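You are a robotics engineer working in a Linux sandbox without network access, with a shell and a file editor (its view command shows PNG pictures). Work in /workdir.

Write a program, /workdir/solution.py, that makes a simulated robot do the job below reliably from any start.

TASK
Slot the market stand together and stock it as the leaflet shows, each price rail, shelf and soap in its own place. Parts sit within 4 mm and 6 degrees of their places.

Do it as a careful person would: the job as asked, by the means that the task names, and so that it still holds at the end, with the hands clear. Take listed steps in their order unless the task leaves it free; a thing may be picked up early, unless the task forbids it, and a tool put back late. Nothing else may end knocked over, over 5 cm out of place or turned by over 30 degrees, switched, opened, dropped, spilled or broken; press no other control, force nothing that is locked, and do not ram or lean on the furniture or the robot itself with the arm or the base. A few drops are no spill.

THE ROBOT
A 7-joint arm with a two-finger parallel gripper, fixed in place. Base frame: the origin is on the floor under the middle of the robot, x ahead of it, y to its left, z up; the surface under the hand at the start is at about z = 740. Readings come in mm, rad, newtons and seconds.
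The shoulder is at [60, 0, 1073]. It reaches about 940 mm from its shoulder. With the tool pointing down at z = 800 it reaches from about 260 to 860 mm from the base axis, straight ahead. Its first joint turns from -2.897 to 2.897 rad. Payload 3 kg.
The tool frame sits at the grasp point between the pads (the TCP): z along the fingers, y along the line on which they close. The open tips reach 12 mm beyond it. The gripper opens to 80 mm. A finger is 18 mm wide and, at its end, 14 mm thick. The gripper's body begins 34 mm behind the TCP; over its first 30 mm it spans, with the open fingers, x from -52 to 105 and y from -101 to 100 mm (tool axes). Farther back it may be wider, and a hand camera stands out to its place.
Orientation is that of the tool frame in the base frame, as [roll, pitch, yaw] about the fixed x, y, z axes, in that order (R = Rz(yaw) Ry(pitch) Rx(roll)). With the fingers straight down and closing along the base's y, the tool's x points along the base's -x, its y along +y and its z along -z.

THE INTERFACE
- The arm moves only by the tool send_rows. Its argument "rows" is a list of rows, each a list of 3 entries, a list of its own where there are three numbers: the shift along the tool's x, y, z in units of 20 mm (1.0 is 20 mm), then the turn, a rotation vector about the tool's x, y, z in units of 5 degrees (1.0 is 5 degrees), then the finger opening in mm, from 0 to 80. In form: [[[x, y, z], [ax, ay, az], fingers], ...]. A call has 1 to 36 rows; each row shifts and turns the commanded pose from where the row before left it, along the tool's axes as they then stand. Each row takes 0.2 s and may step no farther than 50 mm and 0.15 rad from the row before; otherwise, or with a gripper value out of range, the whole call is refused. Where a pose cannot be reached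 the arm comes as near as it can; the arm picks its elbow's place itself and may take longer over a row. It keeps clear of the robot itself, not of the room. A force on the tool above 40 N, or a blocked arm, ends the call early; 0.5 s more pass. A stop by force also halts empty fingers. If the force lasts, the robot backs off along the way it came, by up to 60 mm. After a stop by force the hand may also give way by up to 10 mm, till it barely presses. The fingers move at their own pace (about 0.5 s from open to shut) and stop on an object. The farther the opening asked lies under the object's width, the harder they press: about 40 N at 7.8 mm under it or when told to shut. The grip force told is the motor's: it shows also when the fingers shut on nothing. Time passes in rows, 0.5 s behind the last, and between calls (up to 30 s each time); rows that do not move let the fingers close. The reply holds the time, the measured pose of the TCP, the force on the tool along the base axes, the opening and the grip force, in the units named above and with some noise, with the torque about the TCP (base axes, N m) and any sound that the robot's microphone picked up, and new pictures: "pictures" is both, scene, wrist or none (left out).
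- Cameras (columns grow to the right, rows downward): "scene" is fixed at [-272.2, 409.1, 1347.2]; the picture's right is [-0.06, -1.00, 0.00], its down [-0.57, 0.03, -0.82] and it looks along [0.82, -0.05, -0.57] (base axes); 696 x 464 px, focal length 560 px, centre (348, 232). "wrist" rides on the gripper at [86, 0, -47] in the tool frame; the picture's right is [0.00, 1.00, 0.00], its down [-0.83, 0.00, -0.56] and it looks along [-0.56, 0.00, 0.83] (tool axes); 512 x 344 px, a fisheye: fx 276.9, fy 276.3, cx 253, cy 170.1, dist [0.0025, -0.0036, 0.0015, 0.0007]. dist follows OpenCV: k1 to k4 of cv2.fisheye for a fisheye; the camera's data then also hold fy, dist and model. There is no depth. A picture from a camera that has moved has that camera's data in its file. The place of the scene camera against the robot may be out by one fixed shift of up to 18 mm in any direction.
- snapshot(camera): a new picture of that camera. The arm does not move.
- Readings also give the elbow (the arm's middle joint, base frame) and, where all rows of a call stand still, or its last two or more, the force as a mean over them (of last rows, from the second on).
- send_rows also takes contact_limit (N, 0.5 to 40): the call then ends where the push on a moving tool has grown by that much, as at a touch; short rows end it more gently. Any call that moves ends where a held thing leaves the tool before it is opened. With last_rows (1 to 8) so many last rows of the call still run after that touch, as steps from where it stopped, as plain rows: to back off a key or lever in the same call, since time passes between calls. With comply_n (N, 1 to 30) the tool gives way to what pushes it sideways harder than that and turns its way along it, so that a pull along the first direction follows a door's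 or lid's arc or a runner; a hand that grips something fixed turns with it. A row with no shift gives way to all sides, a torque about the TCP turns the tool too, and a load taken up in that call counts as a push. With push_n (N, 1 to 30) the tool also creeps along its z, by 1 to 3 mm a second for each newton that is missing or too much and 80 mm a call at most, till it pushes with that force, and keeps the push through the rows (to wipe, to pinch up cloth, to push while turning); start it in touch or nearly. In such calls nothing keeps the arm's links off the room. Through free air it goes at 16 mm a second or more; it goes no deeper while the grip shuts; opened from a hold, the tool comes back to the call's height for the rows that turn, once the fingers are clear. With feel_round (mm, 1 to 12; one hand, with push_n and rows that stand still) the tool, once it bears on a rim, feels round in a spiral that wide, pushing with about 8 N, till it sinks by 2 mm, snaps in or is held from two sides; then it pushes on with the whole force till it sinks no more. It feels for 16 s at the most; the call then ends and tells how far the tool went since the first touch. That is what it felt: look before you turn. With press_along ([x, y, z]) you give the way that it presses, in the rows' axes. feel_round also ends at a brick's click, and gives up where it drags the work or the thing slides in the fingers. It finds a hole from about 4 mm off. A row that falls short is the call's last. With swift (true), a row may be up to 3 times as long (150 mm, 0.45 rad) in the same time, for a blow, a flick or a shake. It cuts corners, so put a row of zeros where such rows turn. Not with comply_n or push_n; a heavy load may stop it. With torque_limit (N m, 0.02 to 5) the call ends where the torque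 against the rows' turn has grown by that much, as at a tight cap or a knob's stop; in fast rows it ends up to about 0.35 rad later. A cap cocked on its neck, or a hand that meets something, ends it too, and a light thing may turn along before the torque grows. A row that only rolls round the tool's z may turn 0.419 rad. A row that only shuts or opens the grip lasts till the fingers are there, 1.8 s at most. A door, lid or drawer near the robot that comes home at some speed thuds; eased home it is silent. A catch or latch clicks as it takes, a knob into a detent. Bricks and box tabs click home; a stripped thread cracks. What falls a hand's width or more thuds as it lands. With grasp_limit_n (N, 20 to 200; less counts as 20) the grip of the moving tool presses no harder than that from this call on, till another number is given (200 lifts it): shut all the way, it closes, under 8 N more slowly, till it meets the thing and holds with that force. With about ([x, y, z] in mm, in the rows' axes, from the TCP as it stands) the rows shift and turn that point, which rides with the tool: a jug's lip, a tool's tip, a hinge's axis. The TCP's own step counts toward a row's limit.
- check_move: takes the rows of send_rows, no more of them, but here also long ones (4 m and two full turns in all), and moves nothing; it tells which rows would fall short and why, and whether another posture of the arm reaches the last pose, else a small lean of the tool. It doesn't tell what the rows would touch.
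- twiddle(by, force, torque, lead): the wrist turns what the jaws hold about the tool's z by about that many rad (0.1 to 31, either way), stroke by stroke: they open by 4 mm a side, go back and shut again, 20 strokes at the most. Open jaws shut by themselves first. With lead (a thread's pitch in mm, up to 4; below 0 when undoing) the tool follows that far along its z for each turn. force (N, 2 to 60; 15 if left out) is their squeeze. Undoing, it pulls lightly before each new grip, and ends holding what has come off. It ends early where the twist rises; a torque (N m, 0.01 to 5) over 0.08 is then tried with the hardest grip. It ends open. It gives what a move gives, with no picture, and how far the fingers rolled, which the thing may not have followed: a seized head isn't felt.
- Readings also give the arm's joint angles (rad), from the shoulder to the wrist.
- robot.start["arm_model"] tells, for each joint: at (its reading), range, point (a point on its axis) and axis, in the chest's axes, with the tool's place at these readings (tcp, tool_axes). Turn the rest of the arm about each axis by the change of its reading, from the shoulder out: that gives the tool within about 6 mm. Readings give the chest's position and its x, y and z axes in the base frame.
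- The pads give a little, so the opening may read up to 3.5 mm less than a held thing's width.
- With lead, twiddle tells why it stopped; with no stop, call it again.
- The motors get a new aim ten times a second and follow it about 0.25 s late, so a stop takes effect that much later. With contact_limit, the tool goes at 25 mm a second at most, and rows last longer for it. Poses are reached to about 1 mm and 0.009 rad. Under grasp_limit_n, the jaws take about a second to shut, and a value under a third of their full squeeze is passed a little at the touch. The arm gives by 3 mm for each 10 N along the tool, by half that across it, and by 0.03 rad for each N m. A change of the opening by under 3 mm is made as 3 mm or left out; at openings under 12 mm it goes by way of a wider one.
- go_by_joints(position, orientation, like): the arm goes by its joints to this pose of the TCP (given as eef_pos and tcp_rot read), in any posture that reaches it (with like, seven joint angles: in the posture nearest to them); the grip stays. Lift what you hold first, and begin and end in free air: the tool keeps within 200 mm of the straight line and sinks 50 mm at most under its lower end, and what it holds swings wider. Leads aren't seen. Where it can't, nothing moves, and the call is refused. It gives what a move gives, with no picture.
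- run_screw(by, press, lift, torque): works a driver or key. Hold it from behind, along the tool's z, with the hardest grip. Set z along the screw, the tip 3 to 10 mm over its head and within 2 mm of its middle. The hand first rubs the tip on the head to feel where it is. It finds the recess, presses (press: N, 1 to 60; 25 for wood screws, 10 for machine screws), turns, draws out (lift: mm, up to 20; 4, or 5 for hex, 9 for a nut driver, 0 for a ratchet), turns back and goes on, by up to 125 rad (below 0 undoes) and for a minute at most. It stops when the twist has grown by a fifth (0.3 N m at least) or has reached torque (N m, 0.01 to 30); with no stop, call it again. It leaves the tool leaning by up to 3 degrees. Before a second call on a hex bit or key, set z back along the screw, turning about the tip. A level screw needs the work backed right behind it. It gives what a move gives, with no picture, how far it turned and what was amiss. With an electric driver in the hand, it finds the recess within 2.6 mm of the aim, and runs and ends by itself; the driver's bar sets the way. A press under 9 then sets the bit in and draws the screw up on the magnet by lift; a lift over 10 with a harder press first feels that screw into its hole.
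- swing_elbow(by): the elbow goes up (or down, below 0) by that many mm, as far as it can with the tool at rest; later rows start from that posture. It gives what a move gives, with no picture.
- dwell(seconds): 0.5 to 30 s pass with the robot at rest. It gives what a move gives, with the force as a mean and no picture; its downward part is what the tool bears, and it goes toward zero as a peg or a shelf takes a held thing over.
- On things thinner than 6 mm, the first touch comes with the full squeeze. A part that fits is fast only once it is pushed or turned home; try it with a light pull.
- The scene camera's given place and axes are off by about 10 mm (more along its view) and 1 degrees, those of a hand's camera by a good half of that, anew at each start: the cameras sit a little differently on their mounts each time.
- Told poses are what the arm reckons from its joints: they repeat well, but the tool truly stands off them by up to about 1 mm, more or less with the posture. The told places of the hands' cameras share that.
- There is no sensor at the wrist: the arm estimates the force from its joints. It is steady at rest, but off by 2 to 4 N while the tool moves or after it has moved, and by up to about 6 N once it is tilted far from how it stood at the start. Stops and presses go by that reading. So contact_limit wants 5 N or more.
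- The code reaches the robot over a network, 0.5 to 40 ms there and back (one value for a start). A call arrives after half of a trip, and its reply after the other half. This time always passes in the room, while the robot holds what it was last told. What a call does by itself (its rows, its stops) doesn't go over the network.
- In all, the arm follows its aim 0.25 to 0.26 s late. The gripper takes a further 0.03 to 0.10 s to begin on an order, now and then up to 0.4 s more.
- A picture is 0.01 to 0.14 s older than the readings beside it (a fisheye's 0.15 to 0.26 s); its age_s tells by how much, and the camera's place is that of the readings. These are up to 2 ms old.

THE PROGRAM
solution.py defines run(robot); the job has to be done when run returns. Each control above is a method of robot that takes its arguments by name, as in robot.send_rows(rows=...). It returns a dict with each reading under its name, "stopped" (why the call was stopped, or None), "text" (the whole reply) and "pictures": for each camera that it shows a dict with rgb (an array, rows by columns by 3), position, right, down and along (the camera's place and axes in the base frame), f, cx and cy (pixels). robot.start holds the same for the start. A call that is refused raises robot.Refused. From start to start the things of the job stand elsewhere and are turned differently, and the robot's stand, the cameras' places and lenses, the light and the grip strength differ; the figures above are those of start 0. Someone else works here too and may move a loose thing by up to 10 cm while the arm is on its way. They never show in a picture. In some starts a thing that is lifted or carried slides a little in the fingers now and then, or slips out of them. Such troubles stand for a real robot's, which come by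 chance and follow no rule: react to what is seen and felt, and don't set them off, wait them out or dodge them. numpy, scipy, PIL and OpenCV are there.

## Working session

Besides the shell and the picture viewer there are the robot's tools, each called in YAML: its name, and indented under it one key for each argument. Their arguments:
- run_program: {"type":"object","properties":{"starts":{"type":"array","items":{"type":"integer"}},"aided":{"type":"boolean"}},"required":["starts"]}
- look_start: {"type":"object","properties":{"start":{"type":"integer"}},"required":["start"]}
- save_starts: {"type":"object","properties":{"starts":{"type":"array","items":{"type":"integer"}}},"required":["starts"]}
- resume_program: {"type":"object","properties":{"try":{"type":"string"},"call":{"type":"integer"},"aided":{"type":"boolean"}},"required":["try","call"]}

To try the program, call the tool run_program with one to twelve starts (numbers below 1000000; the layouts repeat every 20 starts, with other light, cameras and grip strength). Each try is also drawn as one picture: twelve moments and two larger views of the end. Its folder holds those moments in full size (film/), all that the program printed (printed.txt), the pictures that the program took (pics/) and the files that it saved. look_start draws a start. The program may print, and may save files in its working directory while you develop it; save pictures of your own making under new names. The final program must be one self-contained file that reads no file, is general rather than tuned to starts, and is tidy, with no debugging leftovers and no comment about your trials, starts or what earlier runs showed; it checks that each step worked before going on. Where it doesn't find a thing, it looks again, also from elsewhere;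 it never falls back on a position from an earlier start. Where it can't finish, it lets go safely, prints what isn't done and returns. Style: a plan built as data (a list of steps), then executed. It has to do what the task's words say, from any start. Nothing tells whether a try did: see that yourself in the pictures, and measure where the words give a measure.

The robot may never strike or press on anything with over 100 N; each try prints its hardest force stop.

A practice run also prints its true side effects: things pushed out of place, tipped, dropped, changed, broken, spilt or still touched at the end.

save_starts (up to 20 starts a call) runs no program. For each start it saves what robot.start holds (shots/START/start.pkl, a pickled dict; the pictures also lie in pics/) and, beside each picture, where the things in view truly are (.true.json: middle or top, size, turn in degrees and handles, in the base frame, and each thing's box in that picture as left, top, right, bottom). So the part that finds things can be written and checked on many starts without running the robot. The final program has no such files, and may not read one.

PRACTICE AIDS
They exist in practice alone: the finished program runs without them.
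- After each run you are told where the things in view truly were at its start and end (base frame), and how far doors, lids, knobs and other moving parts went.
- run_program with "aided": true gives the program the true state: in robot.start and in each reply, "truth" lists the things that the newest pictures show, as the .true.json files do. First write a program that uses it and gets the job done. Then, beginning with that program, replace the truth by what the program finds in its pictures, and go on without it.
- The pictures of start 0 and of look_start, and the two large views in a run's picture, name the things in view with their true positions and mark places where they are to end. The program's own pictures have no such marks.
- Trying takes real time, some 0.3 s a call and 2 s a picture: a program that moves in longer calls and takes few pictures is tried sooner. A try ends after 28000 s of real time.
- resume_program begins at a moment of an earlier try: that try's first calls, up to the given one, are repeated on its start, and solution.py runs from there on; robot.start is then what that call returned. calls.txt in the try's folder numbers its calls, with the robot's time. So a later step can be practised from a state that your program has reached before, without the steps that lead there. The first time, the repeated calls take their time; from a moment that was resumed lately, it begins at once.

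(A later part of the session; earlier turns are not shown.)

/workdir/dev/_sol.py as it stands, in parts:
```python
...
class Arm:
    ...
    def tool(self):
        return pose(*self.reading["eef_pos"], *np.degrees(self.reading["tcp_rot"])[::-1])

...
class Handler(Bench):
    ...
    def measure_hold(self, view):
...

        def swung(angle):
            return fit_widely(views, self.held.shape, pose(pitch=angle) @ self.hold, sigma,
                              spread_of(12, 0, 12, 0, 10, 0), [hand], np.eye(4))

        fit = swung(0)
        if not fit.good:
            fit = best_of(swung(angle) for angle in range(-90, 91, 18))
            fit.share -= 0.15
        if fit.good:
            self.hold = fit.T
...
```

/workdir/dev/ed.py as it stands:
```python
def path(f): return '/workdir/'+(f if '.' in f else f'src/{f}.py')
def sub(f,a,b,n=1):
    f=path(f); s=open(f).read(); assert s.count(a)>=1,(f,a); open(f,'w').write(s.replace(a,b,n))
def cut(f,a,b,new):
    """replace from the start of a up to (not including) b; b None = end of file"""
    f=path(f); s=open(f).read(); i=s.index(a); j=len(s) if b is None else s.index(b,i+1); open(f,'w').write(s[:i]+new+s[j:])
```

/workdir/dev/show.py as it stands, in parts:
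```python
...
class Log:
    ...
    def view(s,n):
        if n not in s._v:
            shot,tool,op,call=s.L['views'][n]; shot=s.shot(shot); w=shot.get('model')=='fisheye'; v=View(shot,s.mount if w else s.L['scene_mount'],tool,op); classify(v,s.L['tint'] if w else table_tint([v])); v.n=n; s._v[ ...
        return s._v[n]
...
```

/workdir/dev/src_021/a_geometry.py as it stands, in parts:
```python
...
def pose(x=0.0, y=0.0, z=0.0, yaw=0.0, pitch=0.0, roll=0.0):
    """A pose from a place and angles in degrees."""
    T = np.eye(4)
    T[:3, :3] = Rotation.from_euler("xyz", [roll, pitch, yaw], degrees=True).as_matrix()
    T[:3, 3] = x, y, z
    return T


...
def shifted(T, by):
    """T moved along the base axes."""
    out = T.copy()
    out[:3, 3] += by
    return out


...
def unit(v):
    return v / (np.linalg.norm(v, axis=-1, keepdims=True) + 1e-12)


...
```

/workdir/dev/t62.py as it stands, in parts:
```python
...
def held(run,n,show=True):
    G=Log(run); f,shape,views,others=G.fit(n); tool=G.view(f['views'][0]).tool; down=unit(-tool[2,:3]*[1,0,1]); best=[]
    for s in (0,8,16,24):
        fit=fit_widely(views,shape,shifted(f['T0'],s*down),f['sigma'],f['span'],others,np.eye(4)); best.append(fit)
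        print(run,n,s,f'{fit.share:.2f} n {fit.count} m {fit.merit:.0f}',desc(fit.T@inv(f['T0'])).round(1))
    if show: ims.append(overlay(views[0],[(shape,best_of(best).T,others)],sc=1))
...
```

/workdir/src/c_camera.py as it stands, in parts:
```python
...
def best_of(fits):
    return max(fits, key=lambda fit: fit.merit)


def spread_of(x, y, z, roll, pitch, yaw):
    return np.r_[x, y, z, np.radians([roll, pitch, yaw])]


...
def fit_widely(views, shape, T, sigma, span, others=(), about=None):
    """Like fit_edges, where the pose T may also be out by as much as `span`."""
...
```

```bash
cd /workdir; cat src/e_arm.py; sed -n 1,140p src/f_bench.py
```

```text
# ---------------------------------------------------------------- the arm

SHOULDER = np.array([60.0, 0.0, 1073.0])
DOWN = pose(pitch=180)
CAMERA_AT, CAMERA_DIP = np.array([86.0, 0.0, -47.0]), 55.8
FINGER_TIP, UPPER_ARM, FOREARM = 12.0, 327.0, 393.0
FOREARM_SHAPE = Shape([(-52, -52, -52), (52, 52, 330)], NO_EDGES)


def hand_pose(point, heading, lean=0.0):
    """The tool at a point, its camera facing along `heading`, its body leaning to the camera's side."""
    return pose(*point, yaw=heading, pitch=-lean) @ DOWN


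def lean_of(tool):
    return float(np.degrees(np.arccos(max(-1.0, min(1.0, -tool[2, 2])))))


def bearing_of(point):
    return float(np.degrees(np.arctan2(point[1] - SHOULDER[1], point[0] - SHOULDER[0])))


def toward_robot(T, step=90):
    """A thing's pose, turned by steps until its y axis points most nearly away from the robot."""
    return T @ pose(yaw=step * np.round(wrap(bearing_of(T[:3, 3]) - 90 - yaw_of(T)) / step))


def wrist_of(T):
    """For a tool pose, the middle of the wrist and the wrist's turn."""
    x, y, _ = (SHOULDER - T[:3, 3]) @ T[:3, :3]
    turn = np.arctan2(y, x)
    return apply(T, (88 * np.cos(turn), 88 * np.sin(turn), -207)), np.degrees(turn)


def forearm_slope(wrist):
    """How steeply the forearm rises from the wrist to the elbow, in degrees."""
    stretch = np.linalg.norm(wrist - SHOULDER)
    bend = np.arccos(np.clip((stretch ** 2 + FOREARM ** 2 - UPPER_ARM ** 2) / (2 * stretch * FOREARM), -1, 1))
    return np.degrees(bend + np.arcsin((SHOULDER[2] - wrist[2]) / stretch))


def forearm_pose(T):
    wrist = wrist_of(T)[0]
    return pose(*wrist, bearing_of(wrist), forearm_slope(wrist) - 90)


def reach_margin(T):
    """How far a tool pose lies within the arm's reach and its wrist's turn and bend, in mm or degrees."""
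    wrist, turn = wrist_of(T)
    stretch = np.linalg.norm(wrist - SHOULDER)
    outward = np.degrees(np.arctan2(T[:2, 2] @ unit((wrist - SHOULDER)[:2]), -T[2, 2]))
    bend = 78 - forearm_slope(wrist) - outward
    return float(min(715 - stretch, stretch - 235, 152 - abs(wrap(turn - 45)), 2 * (bend + 24)))


def to_polar(T):
    """Radius, bearing and height, the heading against the bearing, pitch and roll."""
    roll, pitch, yaw = Rotation.from_matrix((T @ DOWN)[:3, :3]).as_euler("xyz", degrees=True)
    bearing = bearing_of(T[:3, 3])
    radius = np.linalg.norm((T[:3, 3] - SHOULDER)[:2])
    return np.array([radius, bearing, T[2, 3], wrap(yaw - bearing - 45) + 45, pitch, roll])


def from_polar(radius, bearing, z, spin, pitch, roll):
    return pose(*SHOULDER[:2], 0, bearing) @ pose(radius, 0, z, spin, pitch, roll) @ DOWN


def within_reach(polar):
    """The same polar pose, drawn in or pushed out for as far as that helps the arm to reach it."""
    def margin(polar):
        return min(3.0, reach_margin(from_polar(*polar)))

    for step in np.outer((-8, 8), np.eye(6)[0]) if margin(polar) < 3 else ():
        while margin(polar + step) > margin(polar) + 0.8:
            polar = polar + step
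    return polar


def polar_steps(a, b, step=30.0):
    """Polar poses from one to another, with both ends."""
    change = abs(b - a)
    length = np.linalg.norm([change[0], np.radians(change[1]) * max(a[0], b[0]), change[2]])
    turn = np.linalg.norm([abs(b[1] + b[3] - a[1] - a[3]), change[4], change[5]])
    return np.linspace(a, b, int(max(length / step, turn / (step / 5))) + 2)


def nearest_reached(T):
    return from_polar(*within_reach(to_polar(T)))


class Trouble(Exception):
    """Something didn't go as planned."""


class Arm:
    def __init__(self, robot):
        self.robot, self.reading, self.opening = robot, robot.start, 80.0
        self.least_opening = -np.inf      # below this the fingers have lost what they held

    @property
    def tool(self):
        return pose(*self.reading["eef_pos"], *np.degrees(self.reading["tcp_rot"])[::-1])

    @property
    def empty(self):
        return self.reading["opening"] < self.least_opening

    def follow(self, poses, pause=0, **limits):
        """Pass through the poses; False if something stopped the arm."""
        poses = [self.tool, *(T for ends in zip([self.tool, *poses], poses) for T in strides(*ends, 45, 8))]
        steps = [untwist(inv(a) @ b) for a, b in zip(poses, poses[1:])] + [np.zeros(6)] * pause
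        rows = [[(s[:3] / 20).tolist(), (np.degrees(s[3:]) / 5).tolist(), float(self.opening)] for s in steps]
        for first in range(0, len(rows), 36):
            try:
                self.reading = self.robot.send_rows(rows=rows[first:first + 36], pictures="none", **limits)
            except self.robot.Refused as refusal:
                raise Trouble(f"a move was refused: {refusal}") from refusal
            if self.empty:
                raise Trouble("it has slipped out of the fingers")
            if self.reading["stopped"]:
                return False
        if rows and "push_n" not in limits and gap(self.tool, poses[-1]) > 12:
            raise Trouble("the arm fell short")
        return True

    @property
    def twisted(self):
        """Whether the elbow or the wrist has wandered to one side."""
        return max(abs(self.reading["joint angles"][2]), abs(self.reading["joint angles"][4]) / 1.5) > 0.7

    def untwist_at(self, goal):
        """Go to a pose in free air with the elbow up and the wrist straight."""
        like = [float(np.radians(bearing_of(goal[:3, 3]))), 0.0, 0.0, 2.1, 0.0, 1.0, 0.0]
        place, angles = goal[:3, 3].tolist(), Rotation.from_matrix(goal[:3, :3]).as_euler("xyz").tolist()
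        with suppress(self.robot.Refused):
            self.reading = self.robot.go_by_joints(position=place, orientation=angles, like=like)

    def line(self, goal, step=25.0, pause=1, **limits):
        return self.follow(strides(self.tool, goal, step, 6), pause, **limits)

    def settle(self, goal):
        """Go to a pose nearby and take up what the joints leave over; False if something is in the way."""
        for _ in range(4):
            if gap(self.tool, goal) < 0.25 and turn_between(self.tool, goal) < 0.1:
                break
            if not self.line(goal, 5.0, contact_limit=12.0):
                return False
        return True

    def feel(self, goal, step=2.0, force=8.0):
        """Go slowly until something is touched; True if nothing was."""
        return self.line(goal, step, 0, contact_limit=force)

    def feel_round(self):
        """Press down gently and circle until what is held sinks in."""
        self.follow([], 3, push_n=12, feel_round=4, press_along=(-UP @ self.tool[:3, :3]).tolist())

    def rise(self, height, step=12.0):
        return self.line(nearest_reached(raised(self.tool, height)), step)

    def back_off(self, distance):
        return self.line(nearest_reached(backed(self.tool, distance)), 12.0)

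    def grip(self, opening, force=200.0):
        """Move the fingers; gives the opening that they reach."""
        self.opening, self.least_opening = opening, -np.inf
        self.follow([], 1, grasp_limit_n=force)
        self.follow([], 3)
        return self.reading["opening"]


# ---------------------------------------------------------------- the table and what stands on it

TABLE = 740.0
REST_HEIGHT = {"panel": RACK_FLOOR, "rail": RACK_FLOOR, "sign": RACK_FLOOR, "shelf": 14.0, "leaflet": 45.0}
LEAST_SCORE = {"base": 1.0, "shelf": 0.7, "rail": 0.55, "sign": 0.55}
KIT = ["panel pair", "sign", *(f"{ware} rail" for ware in POCKETS), "candle shelf", "soap shelf", "tin shelf",
       *(f"{colour} soap" for colour in SOAPS), *["candle"] * 2, *["tin"] * 3]
RESTING = spread_of(4, 4, 0.3, 0.1, 0.1, 4)
LEANING = spread_of(4, 4, 3, 3, 3, 4)
ASTRAY = spread_of(14, 14, 0, 0, 0, 4)
GOODS_TOP = 46.0
RACKS = {"pair": block(90, 200, 20), "rail": block(240, 30, 12), "sign": block(240, 30, 12),
         "shelf": block(124, 80, 13)}


class Bench:
    """What is known of the table, and the looks and moves that rest on that."""

    def __init__(self, robot):
        self.robot, self.arm = robot, Arm(robot)
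        self.mount, self.scene_mount, self.table = np.zeros(6), np.zeros(6), TABLE
        self.tint = self.outline = self.base = self.panel_rack = None
        self.things, self.missing = [], list(KIT)
        self.slots = []                               # emptied ones of the racks, each with its x along it
        self.aim, self.shunned = None, []             # the tool pose now aimed at, and those that brought trouble
        self.close_views = {}                         # of the thing that has just been found again
        self.held = self.hold = self.grasp = None     # the thing in the hand, its pose in the tool frame, the grip

    def besides(self, *these):
        return [thing for thing in self.things if thing not in these and thing is not self.held]

    def on_table(self, spots, margin=-25.0):
        return (spots @ self.outline.equations[:, :2].T + self.outline.equations[:, 2]).max(-1) < -margin

    def floor_in(self, view):
        """True in the pixels that look past the table."""
        pixels = np.moveaxis(np.indices(view.rgb.shape[:2])[::-1], 0, -1)
        return ~self.on_table(view.on_level(pixels, self.table)[..., :2], 0)

    def room(self, shape, T, *but, floor=0.0):
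        """The room between a shape at T and the table or anything on it."""
        return min(shape.lowest(T) - self.table - floor, clearance(shape, T, self.besides(*but)))

    def arm_room(self, tool, opening, *but, floor=0.0):
        return min(self.room(hand_shape(round(opening)), tool, *but, floor=floor),
                   clearance(FOREARM_SHAPE, forearm_pose(tool), self.besides(*but)))

    def hand_room(self, tool, floor=0.0):
        """The room round the arm and what it holds, with the tool at that pose."""
        room = self.arm_room(tool, self.arm.reading["opening"], floor=floor)
        return min(room, self.room(self.held.shape, tool @ self.hold, floor=floor)) if self.held else room

    def clear_height(self, polar, need, floor):
        """The least height, from that of a polar pose up, at which the hand has the room that it needs."""
        for z in polar[2] + np.arange(0, 330, 10):
            if self.hand_room(from_polar(*within_reach(np.r_[polar[:2], z, polar[3:]])), floor) >= need:
                break
        return z

    def travel(self, goal):
        """Go to a tool pose round the robot, as low as keeps clear of everything, also of moved goods."""
        a, b = to_polar(self.arm.tool), to_polar(goal)
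        way = polar_steps(np.r_[a[:2], b[2], a[3:]], b)
        way[:, 2] = min(a[2], b[2]) if self.held else np.linspace(a[2], b[2], len(way))
        ramp, floor = 6 * np.arange(len(way)) - 1, GOODS_TOP * (gap(self.arm.tool, goal) > 90)
        needs = np.minimum(self.hand_room(self.arm.tool) + ramp, self.hand_room(goal) + ramp[::-1]).clip(max=18)
        z = np.r_[a[2], [self.clear_height(polar, need, floor) for polar, need in zip(way[1:-1], needs[1:])], b[2]]
        z = np.minimum(np.maximum.accumulate(z), np.maximum.accumulate(z[::-1])[::-1])
        way[:, 2] = maximum_filter1d(z, 3)
        corners = [a, *map(within_reach, [way[0], *way, way[-1]]), b]
        path = [from_polar(*within_reach(polar))
                for ends in zip(corners, corners[1:]) for polar in polar_steps(*ends, 33)[1:]]
        if not self.arm.follow([*path[:-1], goal, goal]):
            raise Trouble(f"the arm was {self.arm.reading['stopped']}")

    def straighten_arm(self):
        """Bring a wandered elbow back, at a place where this barely moves the hand."""
        if self.arm.twisted:
            goal = from_polar(490, to_polar(self.arm.tool)[1], TABLE + 390, 0, 0, 0)
            with suppress(Trouble):
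                self.travel(goal)
            self.arm.untwist_at(goal)

    def scene(self, shot=None):
        view = View(shot or self.robot.snapshot(camera="scene")["pictures"]["scene"], self.scene_mount, self.arm.tool)
        classify(view, table_tint([view]))
        return view

    def picture(self):
        self.arm.follow([], 2)
        shot = self.robot.snapshot(camera="wrist")["pictures"]["wrist"]
        view = View(shot, self.mount, self.arm.tool, self.arm.reading["opening"])
        if self.tint is not None:
            classify(view, self.tint)
        return view

    def open_view(self):
        if self.arm.opening < 80 and not self.held:
            self.arm.grip(80)
        return self.picture()

    def look_at(self, point, turn=0.0, dip=65.0, distance=280.0):
        """Take a picture of a point, from the robot's side or `turn` degrees round from it."""
        for flatter, farther, share in sorted(itertools.product((0, 10, -10, 20), (0, 50, 110), (1, 0.5, 0)),
                                              key=lambda c: abs(c[0]) * 4 + c[1] - 150 * c[2]):
            heading = bearing_of(point) + turn * share
            T = hand_pose((0, 0, 0), heading, CAMERA_DIP - dip + flatter)
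            eye = apply(pose(*point, heading, dip - flatter), (-distance - farther, 0, 0))
            T = shifted(T, eye - apply(T, CAMERA_AT))
            if reach_margin(T) > 0 and self.hand_room(T) > 20:
                self.travel(T)
                break
        return self.open_view()

    def look_down(self, radius, bearing):
        """A picture from high above the table."""
        self.travel(from_polar(*within_reach(np.array([radius, bearing, TABLE + 350, 0, 14, 0]))))
        return self.open_view()

    def rest(self, kind):
        family = kind.split()[-1]
        return pose(z=self.table + REST_HEIGHT.get(family, 0.0), roll=60.0 if family == "leaflet" else 0.0)

    def candidates(self, kind, views, margin=-25.0):
        corners = self.outline.points[self.outline.vertices]
        rest, low, high = self.rest(kind), corners.min(0) + margin, corners.max(0) - margin
        found = search(views, SHAPES[kind], rest, low, high, lambda spots: self.on_table(spots, margin))
        return [(score, T) for score, T in found if score > LEAST_SCORE.get(kind.split()[-1], 0.4)]

    def spot(self, kind, views):
        """The pose of a thing that is none of the known ones; else None."""
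        shape, others, best = SHAPES[kind], self.besides(), (0.0, None)
        solid = [t for t in others if t.family != "rack" or kind.split()[-1] not in REST_HEIGHT]
        for score, T in self.candidates(kind, views):
            racks = self.rack_of(kind, T) if T[2, 3] > self.table + 2 else []
            fit = fit_widely(views, shape, T, RESTING, ASTRAY * (shape.radius > 50), others + racks)
            if fit.share > 0.7 and fit.good and clearance(shape, fit.T, solid) > -2.5 and score + fit.share > best[0]:
                best = score + fit.share, fit.T
        return best[1]
```

```bash
cd /workdir/dev; cat > e29.py <<'EOF'
from ed import *
sub('h_hand','''        def swung(angle):
            return fit_widely(views, self.held.shape, pose(pitch=angle) @ self.hold, sigma,
                              spread_of(12, 0, 12, 0, 10, 0), [hand], np.eye(4))

        fit = swung(0)
        if not fit.good:
            fit = best_of(swung(angle) for angle in range(-90, 91, 18))
            fit.share -= 0.15
''','''        def fit_from(start):
            return fit_widely(views, self.held.shape, start, sigma, spread_of(12, 0, 12, 0, 10, 0), [hand], np.eye(4))

        fit, down = fit_from(self.hold), unit(-view.tool[2, :3] * [1, 0, 1])
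        if not fit.good:
            starts = [shifted(self.hold, slide * down) for slide in (8, 16, 24)]
            fit = best_of(map(fit_from, starts + [pose(pitch=swing) @ self.hold for swing in range(-90, 91, 18)]))
            fit.share -= 0.15
''')
EOF
python e29.py; cd ..; python dev/build.py; cat dev/mkresume.py; cat dev/state.py; grep -n "def shifted" -A4 src/a_geometry.py; grep -n "class Fit" -A16 src/c_camera.py
```

```text
2359 lines
"""python mkresume.py RUN 'lost kind' x y UNTIL [unseat kinds...] -> resume.py (state from the run's final log)"""
from state import *
import base64
G=Log(sys.argv[1]); L=G.L
L['things']=[(L['survey'][i] if t[0] in sys.argv[6:] else t) for i,t in enumerate(L['things'])]
S=dict(things=[(k,T.tolist(),None if seat is None else seat.tolist(),None if bx is None else bx.tolist()) for k,T,seat,bx in L['things']],mount=L['mount'].tolist(),scene_mount=L['scene_mount'].tolist(),tint=L['tint'].tolist(),table=float(L['table']),outline=L['outline'].tolist(),
  slots=[(T@pose(0,0,0,90*(k=='panel'))).tolist() for k,T,_,_ in L['survey'] if k.split()[-1] in('rail','sign','panel')],lost=sys.argv[2],at=[float(x) for x in sys.argv[3:5]],until=int(sys.argv[5]))
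open('resume.py','w').write(f'''
_S={S!r}
def _run(robot):
    b=Builder(robot); b.mount[:]=_S['mount']; b.scene_mount[:]=_S['scene_mount']; b.tint=np.array(_S['tint']); b.table=_S['table']; b.outline=ConvexHull(_S['outline']); b.missing=[]
    for k,T,seat,bx in _S['things']:
        b.things.append(Thing(k,SHAPES[k] if k!='rack' else block(*np.diff(np.array(bx)[0],axis=0)[0]),np.array(T),None if seat is None else np.array(seat)))
    b.panel_rack=next(t for t in b.things if t.kind=='rack' and t.shape.high[2]==20); b.base=b.things[0]; b.plan=make_plan(('tin','soap','candle'),SOAPS); b.slots=[np.array(T) for T in _S['slots']]
    for s in b.plan:
        for t in b.things:
            if t.kind==s.kind and t.seat is not None and gap(t.seat,s.seat)<1: s.thing=t
    if 'experiment' in globals(): b.arm.opening=robot.start['opening']; experiment(b); b.carry_out(); return b.withdraw()
    lost=min((t for t in b.things if t.kind==_S['lost'] and t.seat is None),key=lambda t:t.level); lost.T=pose(*_S['at'],b.table)
    b.arm.opening=robot.start['opening']; att=b.attempt
    def attempt(step):
        if b.plan.index(step)>=_S['until']: raise SystemError('until')
        att(step)
    b.attempt=attempt
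    try: b.find_again(lost)
    except Trouble as e: print(e)
    b.carry_out(); b.withdraw()
''')
"""Rebuild a Builder from a run's final log."""
import sys; sys.path.insert(0,'/workdir/dev')
from show import *
class R: start={'eef_pos':[400,300,1000],'tcp_rot':[np.pi,0,np.pi],'opening':80}
def rebuild(G,key='things'):
    b=Builder(R); L=G.L; b.table=L['table']; b.tint=L['tint']; b.mount=G.mount; b.outline=ConvexHull(L['outline'])
    prev=None
    for k,T,seat,bx in L[key]:
        sh=SHAPES[k] if k!='rack' else block(*(bx[0,1]-bx[0,0]))
        b.things.append(Thing(k,sh,T,seat))
    b.panel_rack=next((t for t in b.things if t.kind=='rack' and t.shape.high[2]==20),None); b.base=b.things[0]; b.plan=make_plan(('tin','soap','candle'),SOAPS)
    for s in b.plan:
        for t in b.things:
            if t.kind==s.kind and t.seat is not None and gap(t.seat,s.seat)<1: s.thing=t
    return b
def plot(b,extra=(),name='/workdir/v/show.png'):
    im=np.full((900,900,3),255,np.uint8); c=b.base.T[:2,3]
    def px(p): return np.c_[450-(p[:,1]-c[1])*.75,450-(p[:,0]-c[0])*.75].astype(np.int32)
    cv2.polylines(im,[px(b.outline.points[b.outline.vertices])],True,(200,100,0),1)
    cv2.circle(im,tuple(px(SHOULDER[None])[0]),int(804*.75),(0,200,0),1)
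    for t,col in [(t,(0,0,0)) for t in b.things]+[(t,(0,0,255)) for t in extra]:
        for u in px(apply(t.T,t.shape.skin)): cv2.circle(im,tuple(u),0,col,-1)
        if t.kind not in('rack','hand'): cv2.putText(im,t.kind,tuple(px(t.middle[None])[0]),0,0.4,(255,0,0),1)
    cv2.imwrite(name,im)
61:def shifted(T, by):
62-    """T moved along the base axes."""
63-    out = T.copy()
64-    out[:3, 3] += by
65-    return out
159:class Fit:
160-    T: np.ndarray
161-    share: float          # of the edge points expected in view, those that were found
162-    count: int
163-    merit: float          # for comparing fits: the clear edge points found, less those missed
164-
165-    @property
166-    def good(self):
167-        return self.share > 0.55 and self.count > 25
168-
169-
170-def best_of(fits):
171-    return max(fits, key=lambda fit: fit.merit)
172-
173-
174-def spread_of(x, y, z, roll, pitch, yaw):
175-    return np.r_[x, y, z, np.radians([roll, pitch, yaw])]
```

```bash
cd /workdir/dev; timeout 550 python dry.py 017_start47 017_start58 017_start60 021_start78 021_start64 2>&1 | cut -c1-700
```

```text
017_start47 13s left 0 DRAG base 57 | ppa128 | ppa128 | ASIDE sign(6,L20,r664)[855. 360. 740.   0.   0.  40.] | tra24 | sra24 | cra24 | tsh17 | DRAG soap shelf 76 | ssh17 | csh14 | ssi58 | cca27 | cca27 | gso30 | pso40 | bso40 | tti20 | tti20 | tti20
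017_start58 14s left 0 ASIDE pink soap(4,L15,r552)[ 600.  -15.  740.    0.    0. -120.] | DRAG base 32 | ppa128 | ppa128 | ASIDE sign(6,L20,r727)[ 835. -430.  760.    0.    0.  -28.] | tra24 | sra24 | cra24 | tsh17 | DRAG soap shelf 36 | ssh17 | csh14 | ssi58 | cca27 | cca27 | gso30 | pso40 | bso40 | tti20 | tti20 | tti20
017_start60 15s left 0 ASIDE candle(15,L22,r860)[240. 510. 740.   0.   0.   0.] | ppa128 | ppa128 | ASIDE sign(4,L0,r675)[843. 273. 760.   0.   0.  29.] | tra24 | sra24 | cra24 | tsh17 | ssh17 | csh14 | ssi57 | cca27 | cca27 | gso40 | pso40 | bso40 | tti20 | tti20 | tti20
021_start78 14s left 0 ASIDE pink soap(4,L15,r552)[ 600.  -15.  740.    0.    0. -120.] | DRAG base 32 | ppa128 | ppa128 | ASIDE sign(6,L20,r728)[ 835. -433.  760.    0.    0.  -28.] | tra24 | sra24 | cra24 | tsh17 | DRAG soap shelf 36 | ssh17 | csh14 | ssi58 | cca27 | cca27 | gso30 | pso40 | bso40 | tti20 | tti20 | tti20
021_start64 20s left 0 ASIDE blue soap(11,L15,r720)[735. 150. 740.   0.   0.  60.] | ppa128 | ppa128 | ASIDE sign(4,L0,r571)[716. 342. 760.   0.   0.  56.] | tra24 | sra24 | cra24 | tsh17 | ssh17 | csh14 | ssi57 | cca27 | cca27 | gso30 | pso40 | bso40 | tti20 | tti20 | tti20
```

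run_program:
  starts: [59,64,63,68,71,72,73,74,75,76]

```text
start 59: the program ran to its end; ended at 1252 s after 832 calls; force stops 0; side effects: none; picture: runs/022_start59/film.png
truly, at the start (base frame, mm): stand base middle [540.0, 526.0, 750.0], turned -41.0 degrees; stepped side panel middle [738.0, 451.0, 839.0], turned -38.0 degrees; stepped side panel middle [779.0, 419.0, 839.0], turned -38.0 degrees; price rail middle [638.0, 213.0, 761.0], turned -47.0 degrees; price rail middle [662.0, 236.0, 761.0], turned -47.0 degrees; price rail middle [614.0, 190.0, 761.0], turned -47.0 degrees; arched sign middle [686.0, 258.0, 784.0], turned -47.0 degrees; tin shelf middle [347.0, 740.0, 758.0], turned -41.0 degrees; soap shelf middle [400.0, 800.0, 758.0], turned -41.0 degrees; candle shelf middle [295.0, 680.0, 758.0], turned -41.0 degrees; balm tin middle [330.0, 443.0, 751.0], turned 24.0 degrees; guest soap middle [358.0, 497.0, 763.0], turned -36.0 degrees; balm tin middle [196.0, 663.0, 751.0], turned 26.0 degrees; guest soap middle [267.0, 504.0, 763.0], turned -152.0 degrees; balm tin middle [325.0, 548.0, 751.0], turned -28.0 degrees; guest soap middle [387.0, 386.0, 763.0], turned 161.0 degrees
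truly, at the end (base frame, mm): stand base middle [534.0, 521.0, 750.0], turned -42.0 degrees; stepped side panel middle [463.0, 585.0, 840.0], turned -42.0 degrees; stepped side panel middle [606.0, 457.0, 840.0], turned -42.0 degrees; price rail middle [480.0, 460.0, 779.0], turned -42.0 degrees; price rail middle [515.0, 500.0, 819.0], turned -42.0 degrees; price rail middle [550.0, 538.0, 859.0], turned -42.0 degrees; arched sign middle [587.0, 579.0, 941.0], turned 138.0 degrees; tin shelf middle [490.0, 472.0, 800.0], turned -42.0 degrees; soap shelf middle [526.0, 512.0, 840.0], turned -42.0 degrees; candle shelf middle [561.0, 550.0, 880.0], turned -42.0 degrees; balm tin middle [536.0, 433.0, 811.0], turned 57.0 degrees; guest soap middle [481.0, 552.0, 863.0], turned -42.0 degrees; balm tin middle [445.0, 512.0, 811.0], turned 14.0 degrees; guest soap middle [526.0, 512.0, 863.0], turned 139.0 degrees; balm tin middle [490.0, 471.0, 811.0], turned -10.0 degrees; guest soap middle [571.0, 473.0, 863.0], turned 138.0 degrees
[639] blue soap: it has slipped out of the fingers
[832] The stand is built and stocked.
done 17/17 calls 832 pics 146 real 2234s cpu 225s mem 1067

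start 64: the program ran to its end; ended at 1236 s after 835 calls; force stops 0; side effects: none; picture: runs/022_start64/film.png
truly, at the start (base frame, mm): stand base middle [463.0, 392.0, 750.0], turned -45.0 degrees; stepped side panel middle [663.0, 313.0, 839.0], turned -34.0 degrees; stepped side panel middle [706.0, 283.0, 839.0], turned -34.0 degrees; price rail middle [564.0, 104.0, 761.0], turned -47.0 degrees; price rail middle [588.0, 126.0, 761.0], turned -47.0 degrees; price rail middle [540.0, 81.0, 761.0], turned -47.0 degrees; arched sign middle [611.0, 149.0, 784.0], turned -47.0 degrees; tin shelf middle [274.0, 592.0, 758.0], turned -45.0 degrees; soap shelf middle [330.0, 648.0, 758.0], turned -45.0 degrees; candle shelf middle [217.0, 535.0, 758.0], turned -45.0 degrees; balm tin middle [94.0, 509.0, 751.0], turned -89.0 degrees; guest soap middle [245.0, 284.0, 763.0], turned -62.0 degrees; balm tin middle [175.0, 423.0, 751.0], turned -21.0 degrees; guest soap middle [256.0, 391.0, 763.0], turned 33.0 degrees; balm tin middle [423.0, 661.0, 751.0], turned -56.0 degrees; guest soap middle [488.0, 579.0, 763.0], turned -115.0 degrees
truly, at the end (base frame, mm): stand base middle [463.0, 389.0, 750.0], turned -46.0 degrees; stepped side panel middle [530.0, 321.0, 840.0], turned -46.0 degrees; stepped side panel middle [396.0, 458.0, 840.0], turned -46.0 degrees; price rail middle [405.0, 333.0, 779.0], turned -46.0 degrees; price rail middle [442.0, 370.0, 819.0], turned -46.0 degrees; price rail middle [479.0, 406.0, 859.0], turned -45.0 degrees; arched sign middle [519.0, 445.0, 941.0], turned -46.0 degrees; tin shelf middle [417.0, 343.0, 800.0], turned 134.0 degrees; soap shelf middle [454.0, 381.0, 840.0], turned -46.0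 degrees; candle shelf middle [491.0, 416.0, 880.0], turned -46.0 degrees; balm tin middle [374.0, 386.0, 811.0], turned 139.0 degrees; guest soap middle [413.0, 424.0, 863.0], turned 134.0 degrees; balm tin middle [416.0, 343.0, 811.0], turned -172.0 degrees; guest soap middle [454.0, 381.0, 863.0], turned -46.0 degrees; balm tin middle [458.0, 300.0, 811.0], turned -28.0 degrees; guest soap middle [497.0, 338.0, 863.0], turned -45.0 degrees
[317] tin shelf: it has slipped out of the fingers
[835] The stand is built and stocked.
done 17/17 calls 835 pics 149 real 2244s cpu 270s mem 955

start 63: the program ran to its end; ended at 1102 s after 760 calls; force stops 0; side effects: none; picture: runs/022_start63/film.png
truly, at the start (base frame, mm): stand base middle [499.0, 488.0, 750.0], turned 40.0 degrees; stepped side panel middle [664.0, 409.0, 839.0], turned -38.0 degrees; stepped side panel middle [705.0, 377.0, 839.0], turned -38.0 degrees; price rail middle [607.0, 172.0, 761.0], turned -39.0 degrees; price rail middle [628.0, 198.0, 761.0], turned -39.0 degrees; price rail middle [587.0, 147.0, 761.0], turned -39.0 degrees; arched sign middle [649.0, 224.0, 784.0], turned -39.0 degrees; tin shelf middle [310.0, 695.0, 758.0], turned -45.0 degrees; soap shelf middle [366.0, 752.0, 758.0], turned -45.0 degrees; candle shelf middle [254.0, 638.0, 758.0], turned -45.0 degrees; balm tin middle [260.0, 453.0, 751.0], turned 82.0 degrees; guest soap middle [351.0, 343.0, 763.0], turned -15.0 degrees; balm tin middle [78.0, 635.0, 751.0], turned -163.0 degrees; guest soap middle [146.0, 614.0, 763.0], turned -78.0 degrees; balm tin middle [201.0, 523.0, 751.0], turned -160.0 degrees; guest soap middle [302.0, 402.0, 763.0], turned -24.0 degrees
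truly, at the end (base frame, mm): stand base middle [501.0, 486.0, 750.0], turned 41.0 degrees; stepped side panel middle [573.0, 549.0, 840.0], turned 41.0 degrees; stepped side panel middle [427.0, 424.0, 840.0], turned 41.0 degrees; price rail middle [485.0, 504.0, 859.0], turned -139.0 degrees; arched sign middle [449.0, 546.0, 941.0], turned -139.0 degrees; tin shelf middle [543.0, 437.0, 800.0], turned -139.0 degrees; soap shelf middle [509.0, 477.0, 840.0], turned 41.0 degrees; candle shelf middle [475.0, 516.0, 880.0], turned -139.0 degrees; balm tin middle [590.0, 476.0, 811.0], turned -163.0 degrees; guest soap middle [463.0, 439.0, 863.0], turned 41.0 degrees; balm tin middle [544.0, 437.0, 811.0], turned 163.0 degrees; guest soap middle [508.0, 477.0, 863.0], turned -139.0 degrees; balm tin middle [499.0, 398.0, 811.0], turned 166.0 degrees; guest soap middle [554.0, 517.0, 863.0], turned 41.0 degrees; votive candle middle [443.0, 490.0, 902.0], turned -137.0 degrees; votive candle middle [507.0, 545.0, 902.0], turned 29.0 degrees
[760] The stand is built and stocked.
done 17/17 calls 760 pics 138 real 2046s cpu 199s mem 973

start 68: the program ran to its end; ended at 1174 s after 795 calls; force stops 0; side effects: none; picture: runs/022_start68/film.png
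truly, at the start (base frame, mm): stand base middle [494.0, 492.0, 750.0], turned -48.0 degrees; stepped side panel middle [695.0, 373.0, 839.0], turned -46.0 degrees; stepped side panel middle [731.0, 335.0, 839.0], turned -46.0 degrees; price rail middle [589.0, 179.0, 761.0], turned -43.0 degrees; price rail middle [611.0, 203.0, 761.0], turned -43.0 degrees; price rail middle [566.0, 155.0, 761.0], turned -43.0 degrees; arched sign middle [634.0, 227.0, 784.0], turned -43.0 degrees; tin shelf middle [284.0, 668.0, 758.0], turned -43.0 degrees; soap shelf middle [339.0, 726.0, 758.0], turned -43.0 degrees; candle shelf middle [230.0, 609.0, 758.0], turned -43.0 degrees; balm tin middle [67.0, 622.0, 751.0], turned 139.0 degrees; guest soap middle [359.0, 304.0, 763.0], turned 137.0 degrees; balm tin middle [436.0, 746.0, 751.0], turned 141.0 degrees; guest soap middle [232.0, 486.0, 763.0], turned -167.0 degrees; balm tin middle [168.0, 556.0, 751.0], turned 9.0 degrees; guest soap middle [320.0, 359.0, 763.0], turned 150.0 degrees
truly, at the end (base frame, mm): stand base middle [493.0, 492.0, 750.0], turned -49.0 degrees; stepped side panel middle [557.0, 420.0, 840.0], turned -49.0 degrees; stepped side panel middle [430.0, 564.0, 840.0], turned -49.0 degrees; price rail middle [433.0, 439.0, 779.0], turned -49.0 degrees; price rail middle [472.0, 473.0, 819.0], turned -49.0 degrees; price rail middle [511.0, 507.0, 859.0], turned -49.0 degrees; arched sign middle [552.0, 543.0, 941.0], turned -49.0 degrees; tin shelf middle [444.0, 449.0, 800.0], turned -49.0 degrees; soap shelf middle [484.0, 484.0, 840.0], turned 131.0 degrees; candle shelf middle [523.0, 518.0, 880.0], turned -49.0 degrees; balm tin middle [405.0, 493.0, 811.0], turned 0.0 degrees; guest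 soap middle [445.0, 529.0, 863.0], turned 131.0 degrees; balm tin middle [483.0, 403.0, 811.0], turned 122.0 degrees; guest soap middle [484.0, 484.0, 863.0], turned 132.0 degrees; balm tin middle [443.0, 448.0, 811.0], turned 6.0 degrees; guest soap middle [524.0, 439.0, 863.0], turned 131.0 degrees
[323] soap shelf: it has slipped out of the fingers
[795] The stand is built and stocked.
done 17/17 calls 795 pics 143 real 2202s cpu 222s mem 1082

start 71: the program ran to its end; ended at 1456 s after 915 calls; force stops 0; side effects: none; picture: runs/022_start71/film.png
truly, at the start (base frame, mm): stand base middle [497.0, 524.0, 750.0], turned -147.0 degrees; stepped side panel middle [694.0, 447.0, 839.0], turned -61.0 degrees; stepped side panel middle [719.0, 401.0, 839.0], turned -61.0 degrees; price rail middle [576.0, 197.0, 761.0], turned -56.0 degrees; price rail middle [604.0, 215.0, 761.0], turned -56.0 degrees; price rail middle [549.0, 178.0, 761.0], turned -56.0 degrees; arched sign middle [631.0, 234.0, 784.0], turned -56.0 degrees; tin shelf middle [322.0, 724.0, 758.0], turned -47.0 degrees; soap shelf middle [381.0, 778.0, 758.0], turned -47.0 degrees; candle shelf middle [263.0, 670.0, 758.0], turned -47.0 degrees; balm tin middle [126.0, 669.0, 751.0], turned -167.0 degrees; guest soap middle [318.0, 389.0, 763.0], turned 108.0 degrees; balm tin middle [199.0, 575.0, 751.0], turned -23.0 degrees; guest soap middle [347.0, 318.0, 763.0], turned -62.0 degrees; balm tin middle [144.0, 522.0, 751.0], turned 27.0 degrees; guest soap middle [219.0, 486.0, 763.0], turned 38.0 degrees
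truly, at the end (base frame, mm): stand base middle [499.0, 523.0, 750.0], turned -149.0 degrees; stepped side panel middle [581.0, 573.0, 840.0], turned 31.0 degrees; stepped side panel middle [417.0, 473.0, 840.0], turned 31.0 degrees; price rail middle [514.0, 499.0, 819.0], turned -149.0 degrees; price rail middle [487.0, 543.0, 859.0], turned -149.0 degrees; arched sign middle [458.0, 590.0, 941.0], turned -149.0 degrees; tin shelf middle [533.0, 467.0, 800.0], turned 31.0 degrees; soap shelf middle [505.0, 512.0, 840.0], turned 31.0 degrees; candle shelf middle [479.0, 557.0, 880.0], turned -149.0 degrees; balm tin middle [584.0, 498.0, 811.0], turned 81.0 degrees; guest soap middle [454.0, 482.0, 863.0], turned -149.0 degrees; balm tin middle [482.0, 435.0, 811.0], turned -67.0 degrees; guest soap middle [505.0, 512.0, 863.0], turned 31.0 degrees; balm tin middle [533.0, 466.0, 811.0], turned -28.0 degrees; guest soap middle [556.0, 544.0, 863.0], turned 31.0 degrees; votive candle middle [515.0, 578.0, 902.0], turned 70.0 degrees
[95] panel: it has slipped out of the fingers
[742] tin: it has slipped out of the fingers
[915] The stand is built and stocked.
done 17/17 calls 915 pics 170 real 2454s cpu 259s mem 1050

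start 72: the program ran to its end; ended at 1248 s after 810 calls; force stops 0; side effects: none; picture: runs/022_start72/film.png
truly, at the start (base frame, mm): stand base middle [539.0, 379.0, 750.0], turned -39.0 degrees; stepped side panel middle [672.0, 213.0, 839.0], turned -43.0 degrees; stepped side panel middle [711.0, 177.0, 839.0], turned -43.0 degrees; price rail middle [578.0, 15.0, 761.0], turned -43.0 degrees; price rail middle [600.0, 39.0, 761.0], turned -43.0 degrees; price rail middle [555.0, -9.0, 761.0], turned -43.0 degrees; arched sign middle [623.0, 63.0, 784.0], turned -43.0 degrees; tin shelf middle [279.0, 527.0, 758.0], turned -44.0 degrees; soap shelf middle [335.0, 584.0, 758.0], turned -44.0 degrees; candle shelf middle [224.0, 469.0, 758.0], turned -44.0 degrees; balm tin middle [93.0, 482.0, 751.0], turned -152.0 degrees; guest soap middle [379.0, 255.0, 763.0], turned -39.0 degrees; balm tin middle [212.0, 355.0, 751.0], turned -72.0 degrees; guest soap middle [358.0, 336.0, 763.0], turned -97.0 degrees; balm tin middle [280.0, 254.0, 751.0], turned 104.0 degrees; guest soap middle [514.0, 205.0, 763.0], turned -45.0 degrees
truly, at the end (base frame, mm): stand base middle [595.0, 364.0, 750.0], turned -42.0 degrees; stepped side panel middle [523.0, 428.0, 840.0], turned -42.0 degrees; stepped side panel middle [667.0, 300.0, 840.0], turned -42.0 degrees; price rail middle [541.0, 304.0, 779.0], turned 138.0 degrees; price rail middle [576.0, 343.0, 819.0], turned -42.0 degrees; price rail middle [610.0, 381.0, 859.0], turned 138.0 degrees; arched sign middle [647.0, 422.0, 941.0], turned -42.0 degrees; tin shelf middle [551.0, 315.0, 800.0], turned -42.0 degrees; soap shelf middle [587.0, 354.0, 840.0], turned -42.0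 degrees; candle shelf middle [621.0, 393.0, 880.0], turned -42.0 degrees; balm tin middle [506.0, 354.0, 811.0], turned 77.0 degrees; guest soap middle [542.0, 394.0, 863.0], turned -42.0 degrees; balm tin middle [596.0, 275.0, 811.0], turned 141.0 degrees; guest soap middle [586.0, 353.0, 863.0], turned -42.0 degrees; balm tin middle [551.0, 315.0, 811.0], turned -28.0 degrees; guest soap middle [631.0, 314.0, 863.0], turned -41.0 degrees
[54] panel: the stand has been moved
[810] The stand is built and stocked.
done 17/17 calls 810 pics 145 real 2395s cpu 208s mem 1348

start 73: the program ran to its end; ended at 1117 s after 793 calls; force stops 0; side effects: none; picture: runs/022_start73/film.png
truly, at the start (base frame, mm): stand base middle [552.0, 489.0, 750.0], turned -50.0 degrees; stepped side panel middle [756.0, 391.0, 839.0], turned -26.0 degrees; stepped side panel middle [803.0, 369.0, 839.0], turned -26.0 degrees; price rail middle [671.0, 180.0, 761.0], turned -44.0 degrees; price rail middle [694.0, 204.0, 761.0], turned -44.0 degrees; price rail middle [648.0, 156.0, 761.0], turned -44.0 degrees; arched sign middle [717.0, 228.0, 784.0], turned -44.0 degrees; tin shelf middle [337.0, 661.0, 758.0], turned -41.0 degrees; soap shelf middle [389.0, 721.0, 758.0], turned -41.0 degrees; candle shelf middle [285.0, 600.0, 758.0], turned -41.0 degrees; balm tin middle [152.0, 538.0, 751.0], turned 102.0 degrees; guest soap middle [332.0, 335.0, 763.0], turned 108.0 degrees; balm tin middle [229.0, 521.0, 751.0], turned 148.0 degrees; guest soap middle [319.0, 448.0, 763.0], turned 58.0 degrees; balm tin middle [386.0, 412.0, 751.0], turned 99.0 degrees; guest soap middle [403.0, 328.0, 763.0], turned 48.0 degrees
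truly, at the end (base frame, mm): stand base middle [554.0, 490.0, 750.0], turned -49.0 degrees; stepped side panel middle [492.0, 563.0, 840.0], turned -50.0 degrees; stepped side panel middle [616.0, 417.0, 840.0], turned -49.0 degrees; price rail middle [493.0, 437.0, 779.0], turned -50.0 degrees; price rail middle [532.0, 471.0, 819.0], turned -50.0 degrees; price rail middle [571.0, 504.0, 859.0], turned -50.0 degrees; arched sign middle [613.0, 540.0, 941.0], turned -49.0 degrees; tin shelf middle [504.0, 447.0, 800.0], turned -50.0 degrees; soap shelf middle [544.0, 482.0, 840.0], turned -50.0 degrees; candle shelf middle [584.0, 514.0, 880.0], turned -49.0 degrees; balm tin middle [503.0, 447.0, 811.0], turned -22.0 degrees; guest soap middle [506.0, 527.0, 863.0], turned 130.0 degrees; balm tin middle [464.0, 492.0, 811.0], turned 8.0 degrees; guest soap middle [544.0, 483.0, 863.0], turned -50.0 degrees; balm tin middle [543.0, 401.0, 811.0], turned 124.0 degrees; guest soap middle [583.0, 437.0, 863.0], turned -50.0 degrees
[445] candle: the candle has shifted in the fingers
[793] The stand is built and stocked.
done 17/17 calls 793 pics 143 real 2143s cpu 230s mem 1043

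start 74: the program ran to its end; ended at 1256 s after 821 calls; force stops 0; side effects: none; picture: runs/022_start74/film.png
truly, at the start (base frame, mm): stand base middle [511.0, 445.0, 750.0], turned -52.0 degrees; stepped side panel middle [678.0, 323.0, 839.0], turned -54.0 degrees; stepped side panel middle [709.0, 281.0, 839.0], turned -54.0 degrees; price rail middle [585.0, 106.0, 761.0], turned -53.0 degrees; price rail middle [612.0, 126.0, 761.0], turned -53.0 degrees; price rail middle [558.0, 86.0, 761.0], turned -53.0 degrees; arched sign middle [638.0, 145.0, 784.0], turned -53.0 degrees; tin shelf middle [367.0, 692.0, 758.0], turned -49.0 degrees; soap shelf middle [427.0, 745.0, 758.0], turned -49.0 degrees; candle shelf middle [307.0, 639.0, 758.0], turned -49.0 degrees; balm tin middle [214.0, 621.0, 751.0], turned -143.0 degrees; guest soap middle [373.0, 334.0, 763.0], turned 17.0 degrees; balm tin middle [224.0, 524.0, 751.0], turned -81.0 degrees; guest soap middle [310.0, 284.0, 763.0], turned 155.0 degrees; balm tin middle [328.0, 378.0, 751.0], turned -61.0 degrees; guest soap middle [263.0, 406.0, 763.0], turned -70.0 degrees
truly, at the end (base frame, mm): stand base middle [506.0, 444.0, 750.0], turned -54.0 degrees; stepped side panel middle [563.0, 366.0, 840.0], turned -54.0 degrees; stepped side panel middle [449.0, 521.0, 840.0], turned -54.0 degrees; price rail middle [441.0, 396.0, 779.0], turned -54.0 degrees; price rail middle [483.0, 427.0, 819.0], turned -54.0 degrees; price rail middle [525.0, 457.0, 859.0], turned -54.0 degrees; arched sign middle [568.0, 490.0, 941.0], turned 126.0 degrees; tin shelf middle [453.0, 405.0, 800.0], turned -54.0 degrees; soap shelf middle [496.0, 437.0, 840.0], turned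 -54.0 degrees; candle shelf middle [537.0, 467.0, 880.0], turned -54.0 degrees; balm tin middle [452.0, 405.0, 811.0], turned -153.0 degrees; guest soap middle [461.0, 485.0, 863.0], turned -54.0 degrees; balm tin middle [417.0, 453.0, 811.0], turned 138.0 degrees; guest soap middle [495.0, 438.0, 863.0], turned 126.0 degrees; balm tin middle [488.0, 357.0, 811.0], turned -25.0 degrees; guest soap middle [530.0, 388.0, 863.0], turned -54.0 degrees
[281] tin shelf: it has slipped out of the fingers
[821] The stand is built and stocked.
done 17/17 calls 821 pics 146 real 2424s cpu 244s mem 948

start 75: the program ran to its end; ended at 1216 s after 816 calls; force stops 0; side effects: none; picture: runs/022_start75/film.png
truly, at the start (base frame, mm): stand base middle [619.0, 481.0, 750.0], turned -44.0 degrees; stepped side panel middle [770.0, 322.0, 839.0], turned -72.0 degrees; stepped side panel middle [787.0, 273.0, 839.0], turned -72.0 degrees; price rail middle [637.0, 102.0, 761.0], turned -45.0 degrees; price rail middle [660.0, 126.0, 761.0], turned -45.0 degrees; price rail middle [614.0, 79.0, 761.0], turned -45.0 degrees; arched sign middle [684.0, 149.0, 784.0], turned -45.0 degrees; tin shelf middle [390.0, 639.0, 758.0], turned -42.0 degrees; soap shelf middle [444.0, 698.0, 758.0], turned -42.0 degrees; candle shelf middle [336.0, 579.0, 758.0], turned -42.0 degrees; balm tin middle [202.0, 524.0, 751.0], turned -56.0 degrees; guest soap middle [421.0, 443.0, 763.0], turned -9.0 degrees; balm tin middle [476.0, 370.0, 751.0], turned 175.0 degrees; guest soap middle [269.0, 744.0, 763.0], turned 114.0 degrees; balm tin middle [372.0, 394.0, 751.0], turned -104.0 degrees; guest soap middle [305.0, 424.0, 763.0], turned 111.0 degrees
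truly, at the end (base frame, mm): stand base middle [592.0, 456.0, 750.0], turned -45.0 degrees; stepped side panel middle [659.0, 387.0, 840.0], turned -45.0 degrees; stepped side panel middle [524.0, 524.0, 840.0], turned -45.0 degrees; price rail middle [534.0, 399.0, 779.0], turned -46.0 degrees; price rail middle [571.0, 436.0, 819.0], turned -45.0 degrees; price rail middle [608.0, 472.0, 859.0], turned -46.0 degrees; arched sign middle [647.0, 510.0, 941.0], turned 134.0 degrees; tin shelf middle [545.0, 410.0, 800.0], turned 134.0 degrees; soap shelf middle [582.0, 446.0, 840.0], turned -46.0 degrees; candle shelf middle [619.0, 483.0, 880.0], turned -45.0 degrees; balm tin middle [503.0, 452.0, 811.0], turned -176.0 degrees; guest soap middle [541.0, 489.0, 863.0], turned -46.0 degrees; balm tin middle [544.0, 409.0, 811.0], turned 172.0 degrees; guest soap middle [582.0, 447.0, 863.0], turned 134.0 degrees; balm tin middle [588.0, 366.0, 811.0], turned -59.0 degrees; guest soap middle [624.0, 403.0, 863.0], turned 134.0 degrees
[300] tin shelf: it has slipped out of the fingers
[816] The stand is built and stocked.
done 17/17 calls 816 pics 145 real 2167s cpu 212s mem 1000

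start 76: the program ran to its end; ended at 1103 s after 756 calls; force stops 0; side effects: none; picture: runs/022_start76/film.png
truly, at the start (base frame, mm): stand base middle [696.0, 331.0, 750.0], turned -46.0 degrees; stepped side panel middle [882.0, 243.0, 839.0], turned -49.0 degrees; stepped side panel middle [916.0, 203.0, 839.0], turned -49.0 degrees; price rail middle [794.0, 21.0, 761.0], turned -53.0 degrees; price rail middle [821.0, 41.0, 761.0], turned -53.0 degrees; price rail middle [768.0, 1.0, 761.0], turned -53.0 degrees; arched sign middle [847.0, 61.0, 784.0], turned -53.0 degrees; tin shelf middle [491.0, 565.0, 758.0], turned -44.0 degrees; soap shelf middle [546.0, 622.0, 758.0], turned -44.0 degrees; candle shelf middle [435.0, 507.0, 758.0], turned -44.0 degrees; balm tin middle [464.0, 227.0, 751.0], turned 29.0 degrees; guest soap middle [622.0, 182.0, 763.0], turned -152.0 degrees; balm tin middle [301.0, 413.0, 751.0], turned -162.0 degrees; guest soap middle [454.0, 314.0, 763.0], turned 111.0 degrees; balm tin middle [395.0, 376.0, 751.0], turned 71.0 degrees; guest soap middle [542.0, 233.0, 763.0], turned -84.0 degrees
truly, at the end (base frame, mm): stand base middle [699.0, 329.0, 750.0], turned -47.0 degrees; stepped side panel middle [633.0, 398.0, 840.0], turned -47.0 degrees; stepped side panel middle [765.0, 259.0, 840.0], turned -47.0 degrees; price rail middle [640.0, 273.0, 779.0], turned -47.0 degrees; price rail middle [678.0, 309.0, 819.0], turned 134.0 degrees; price rail middle [716.0, 344.0, 859.0], turned -46.0 degrees; arched sign middle [755.0, 382.0, 941.0], turned -47.0 degrees; tin shelf middle [651.0, 284.0, 800.0], turned -47.0 degrees; soap shelf middle [690.0, 320.0, 840.0], turned -47.0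 degrees; candle shelf middle [727.0, 355.0, 880.0], turned -46.0 degrees; balm tin middle [693.0, 239.0, 811.0], turned -62.0 degrees; guest soap middle [649.0, 364.0, 863.0], turned 133.0 degrees; balm tin middle [650.0, 283.0, 811.0], turned 77.0 degrees; guest soap middle [690.0, 321.0, 863.0], turned 133.0 degrees; balm tin middle [609.0, 327.0, 811.0], turned -36.0 degrees; guest soap middle [731.0, 277.0, 863.0], turned -47.0 degrees
[756] The stand is built and stocked.
done 17/17 calls 756 pics 135 real 2185s cpu 199s mem 909
```

```bash
cd /workdir; cp -r src dev/src_022; ls runs/022_start71 runs/022_start71/film
```

```text
runs/022_start71:
calls.txt
film
film.png
log.pkl
pics
printed.txt
shots.pkl
solution.py
trace.txt

runs/022_start71/film:
00_0s.png
01_115s.png
02_217s.png
03_389s.png
04_595s.png
05_756s.png
06_831s.png
07_970s.png
08_1132s.png
09_1264s.png
10_1323s.png
11_1456s.png
```

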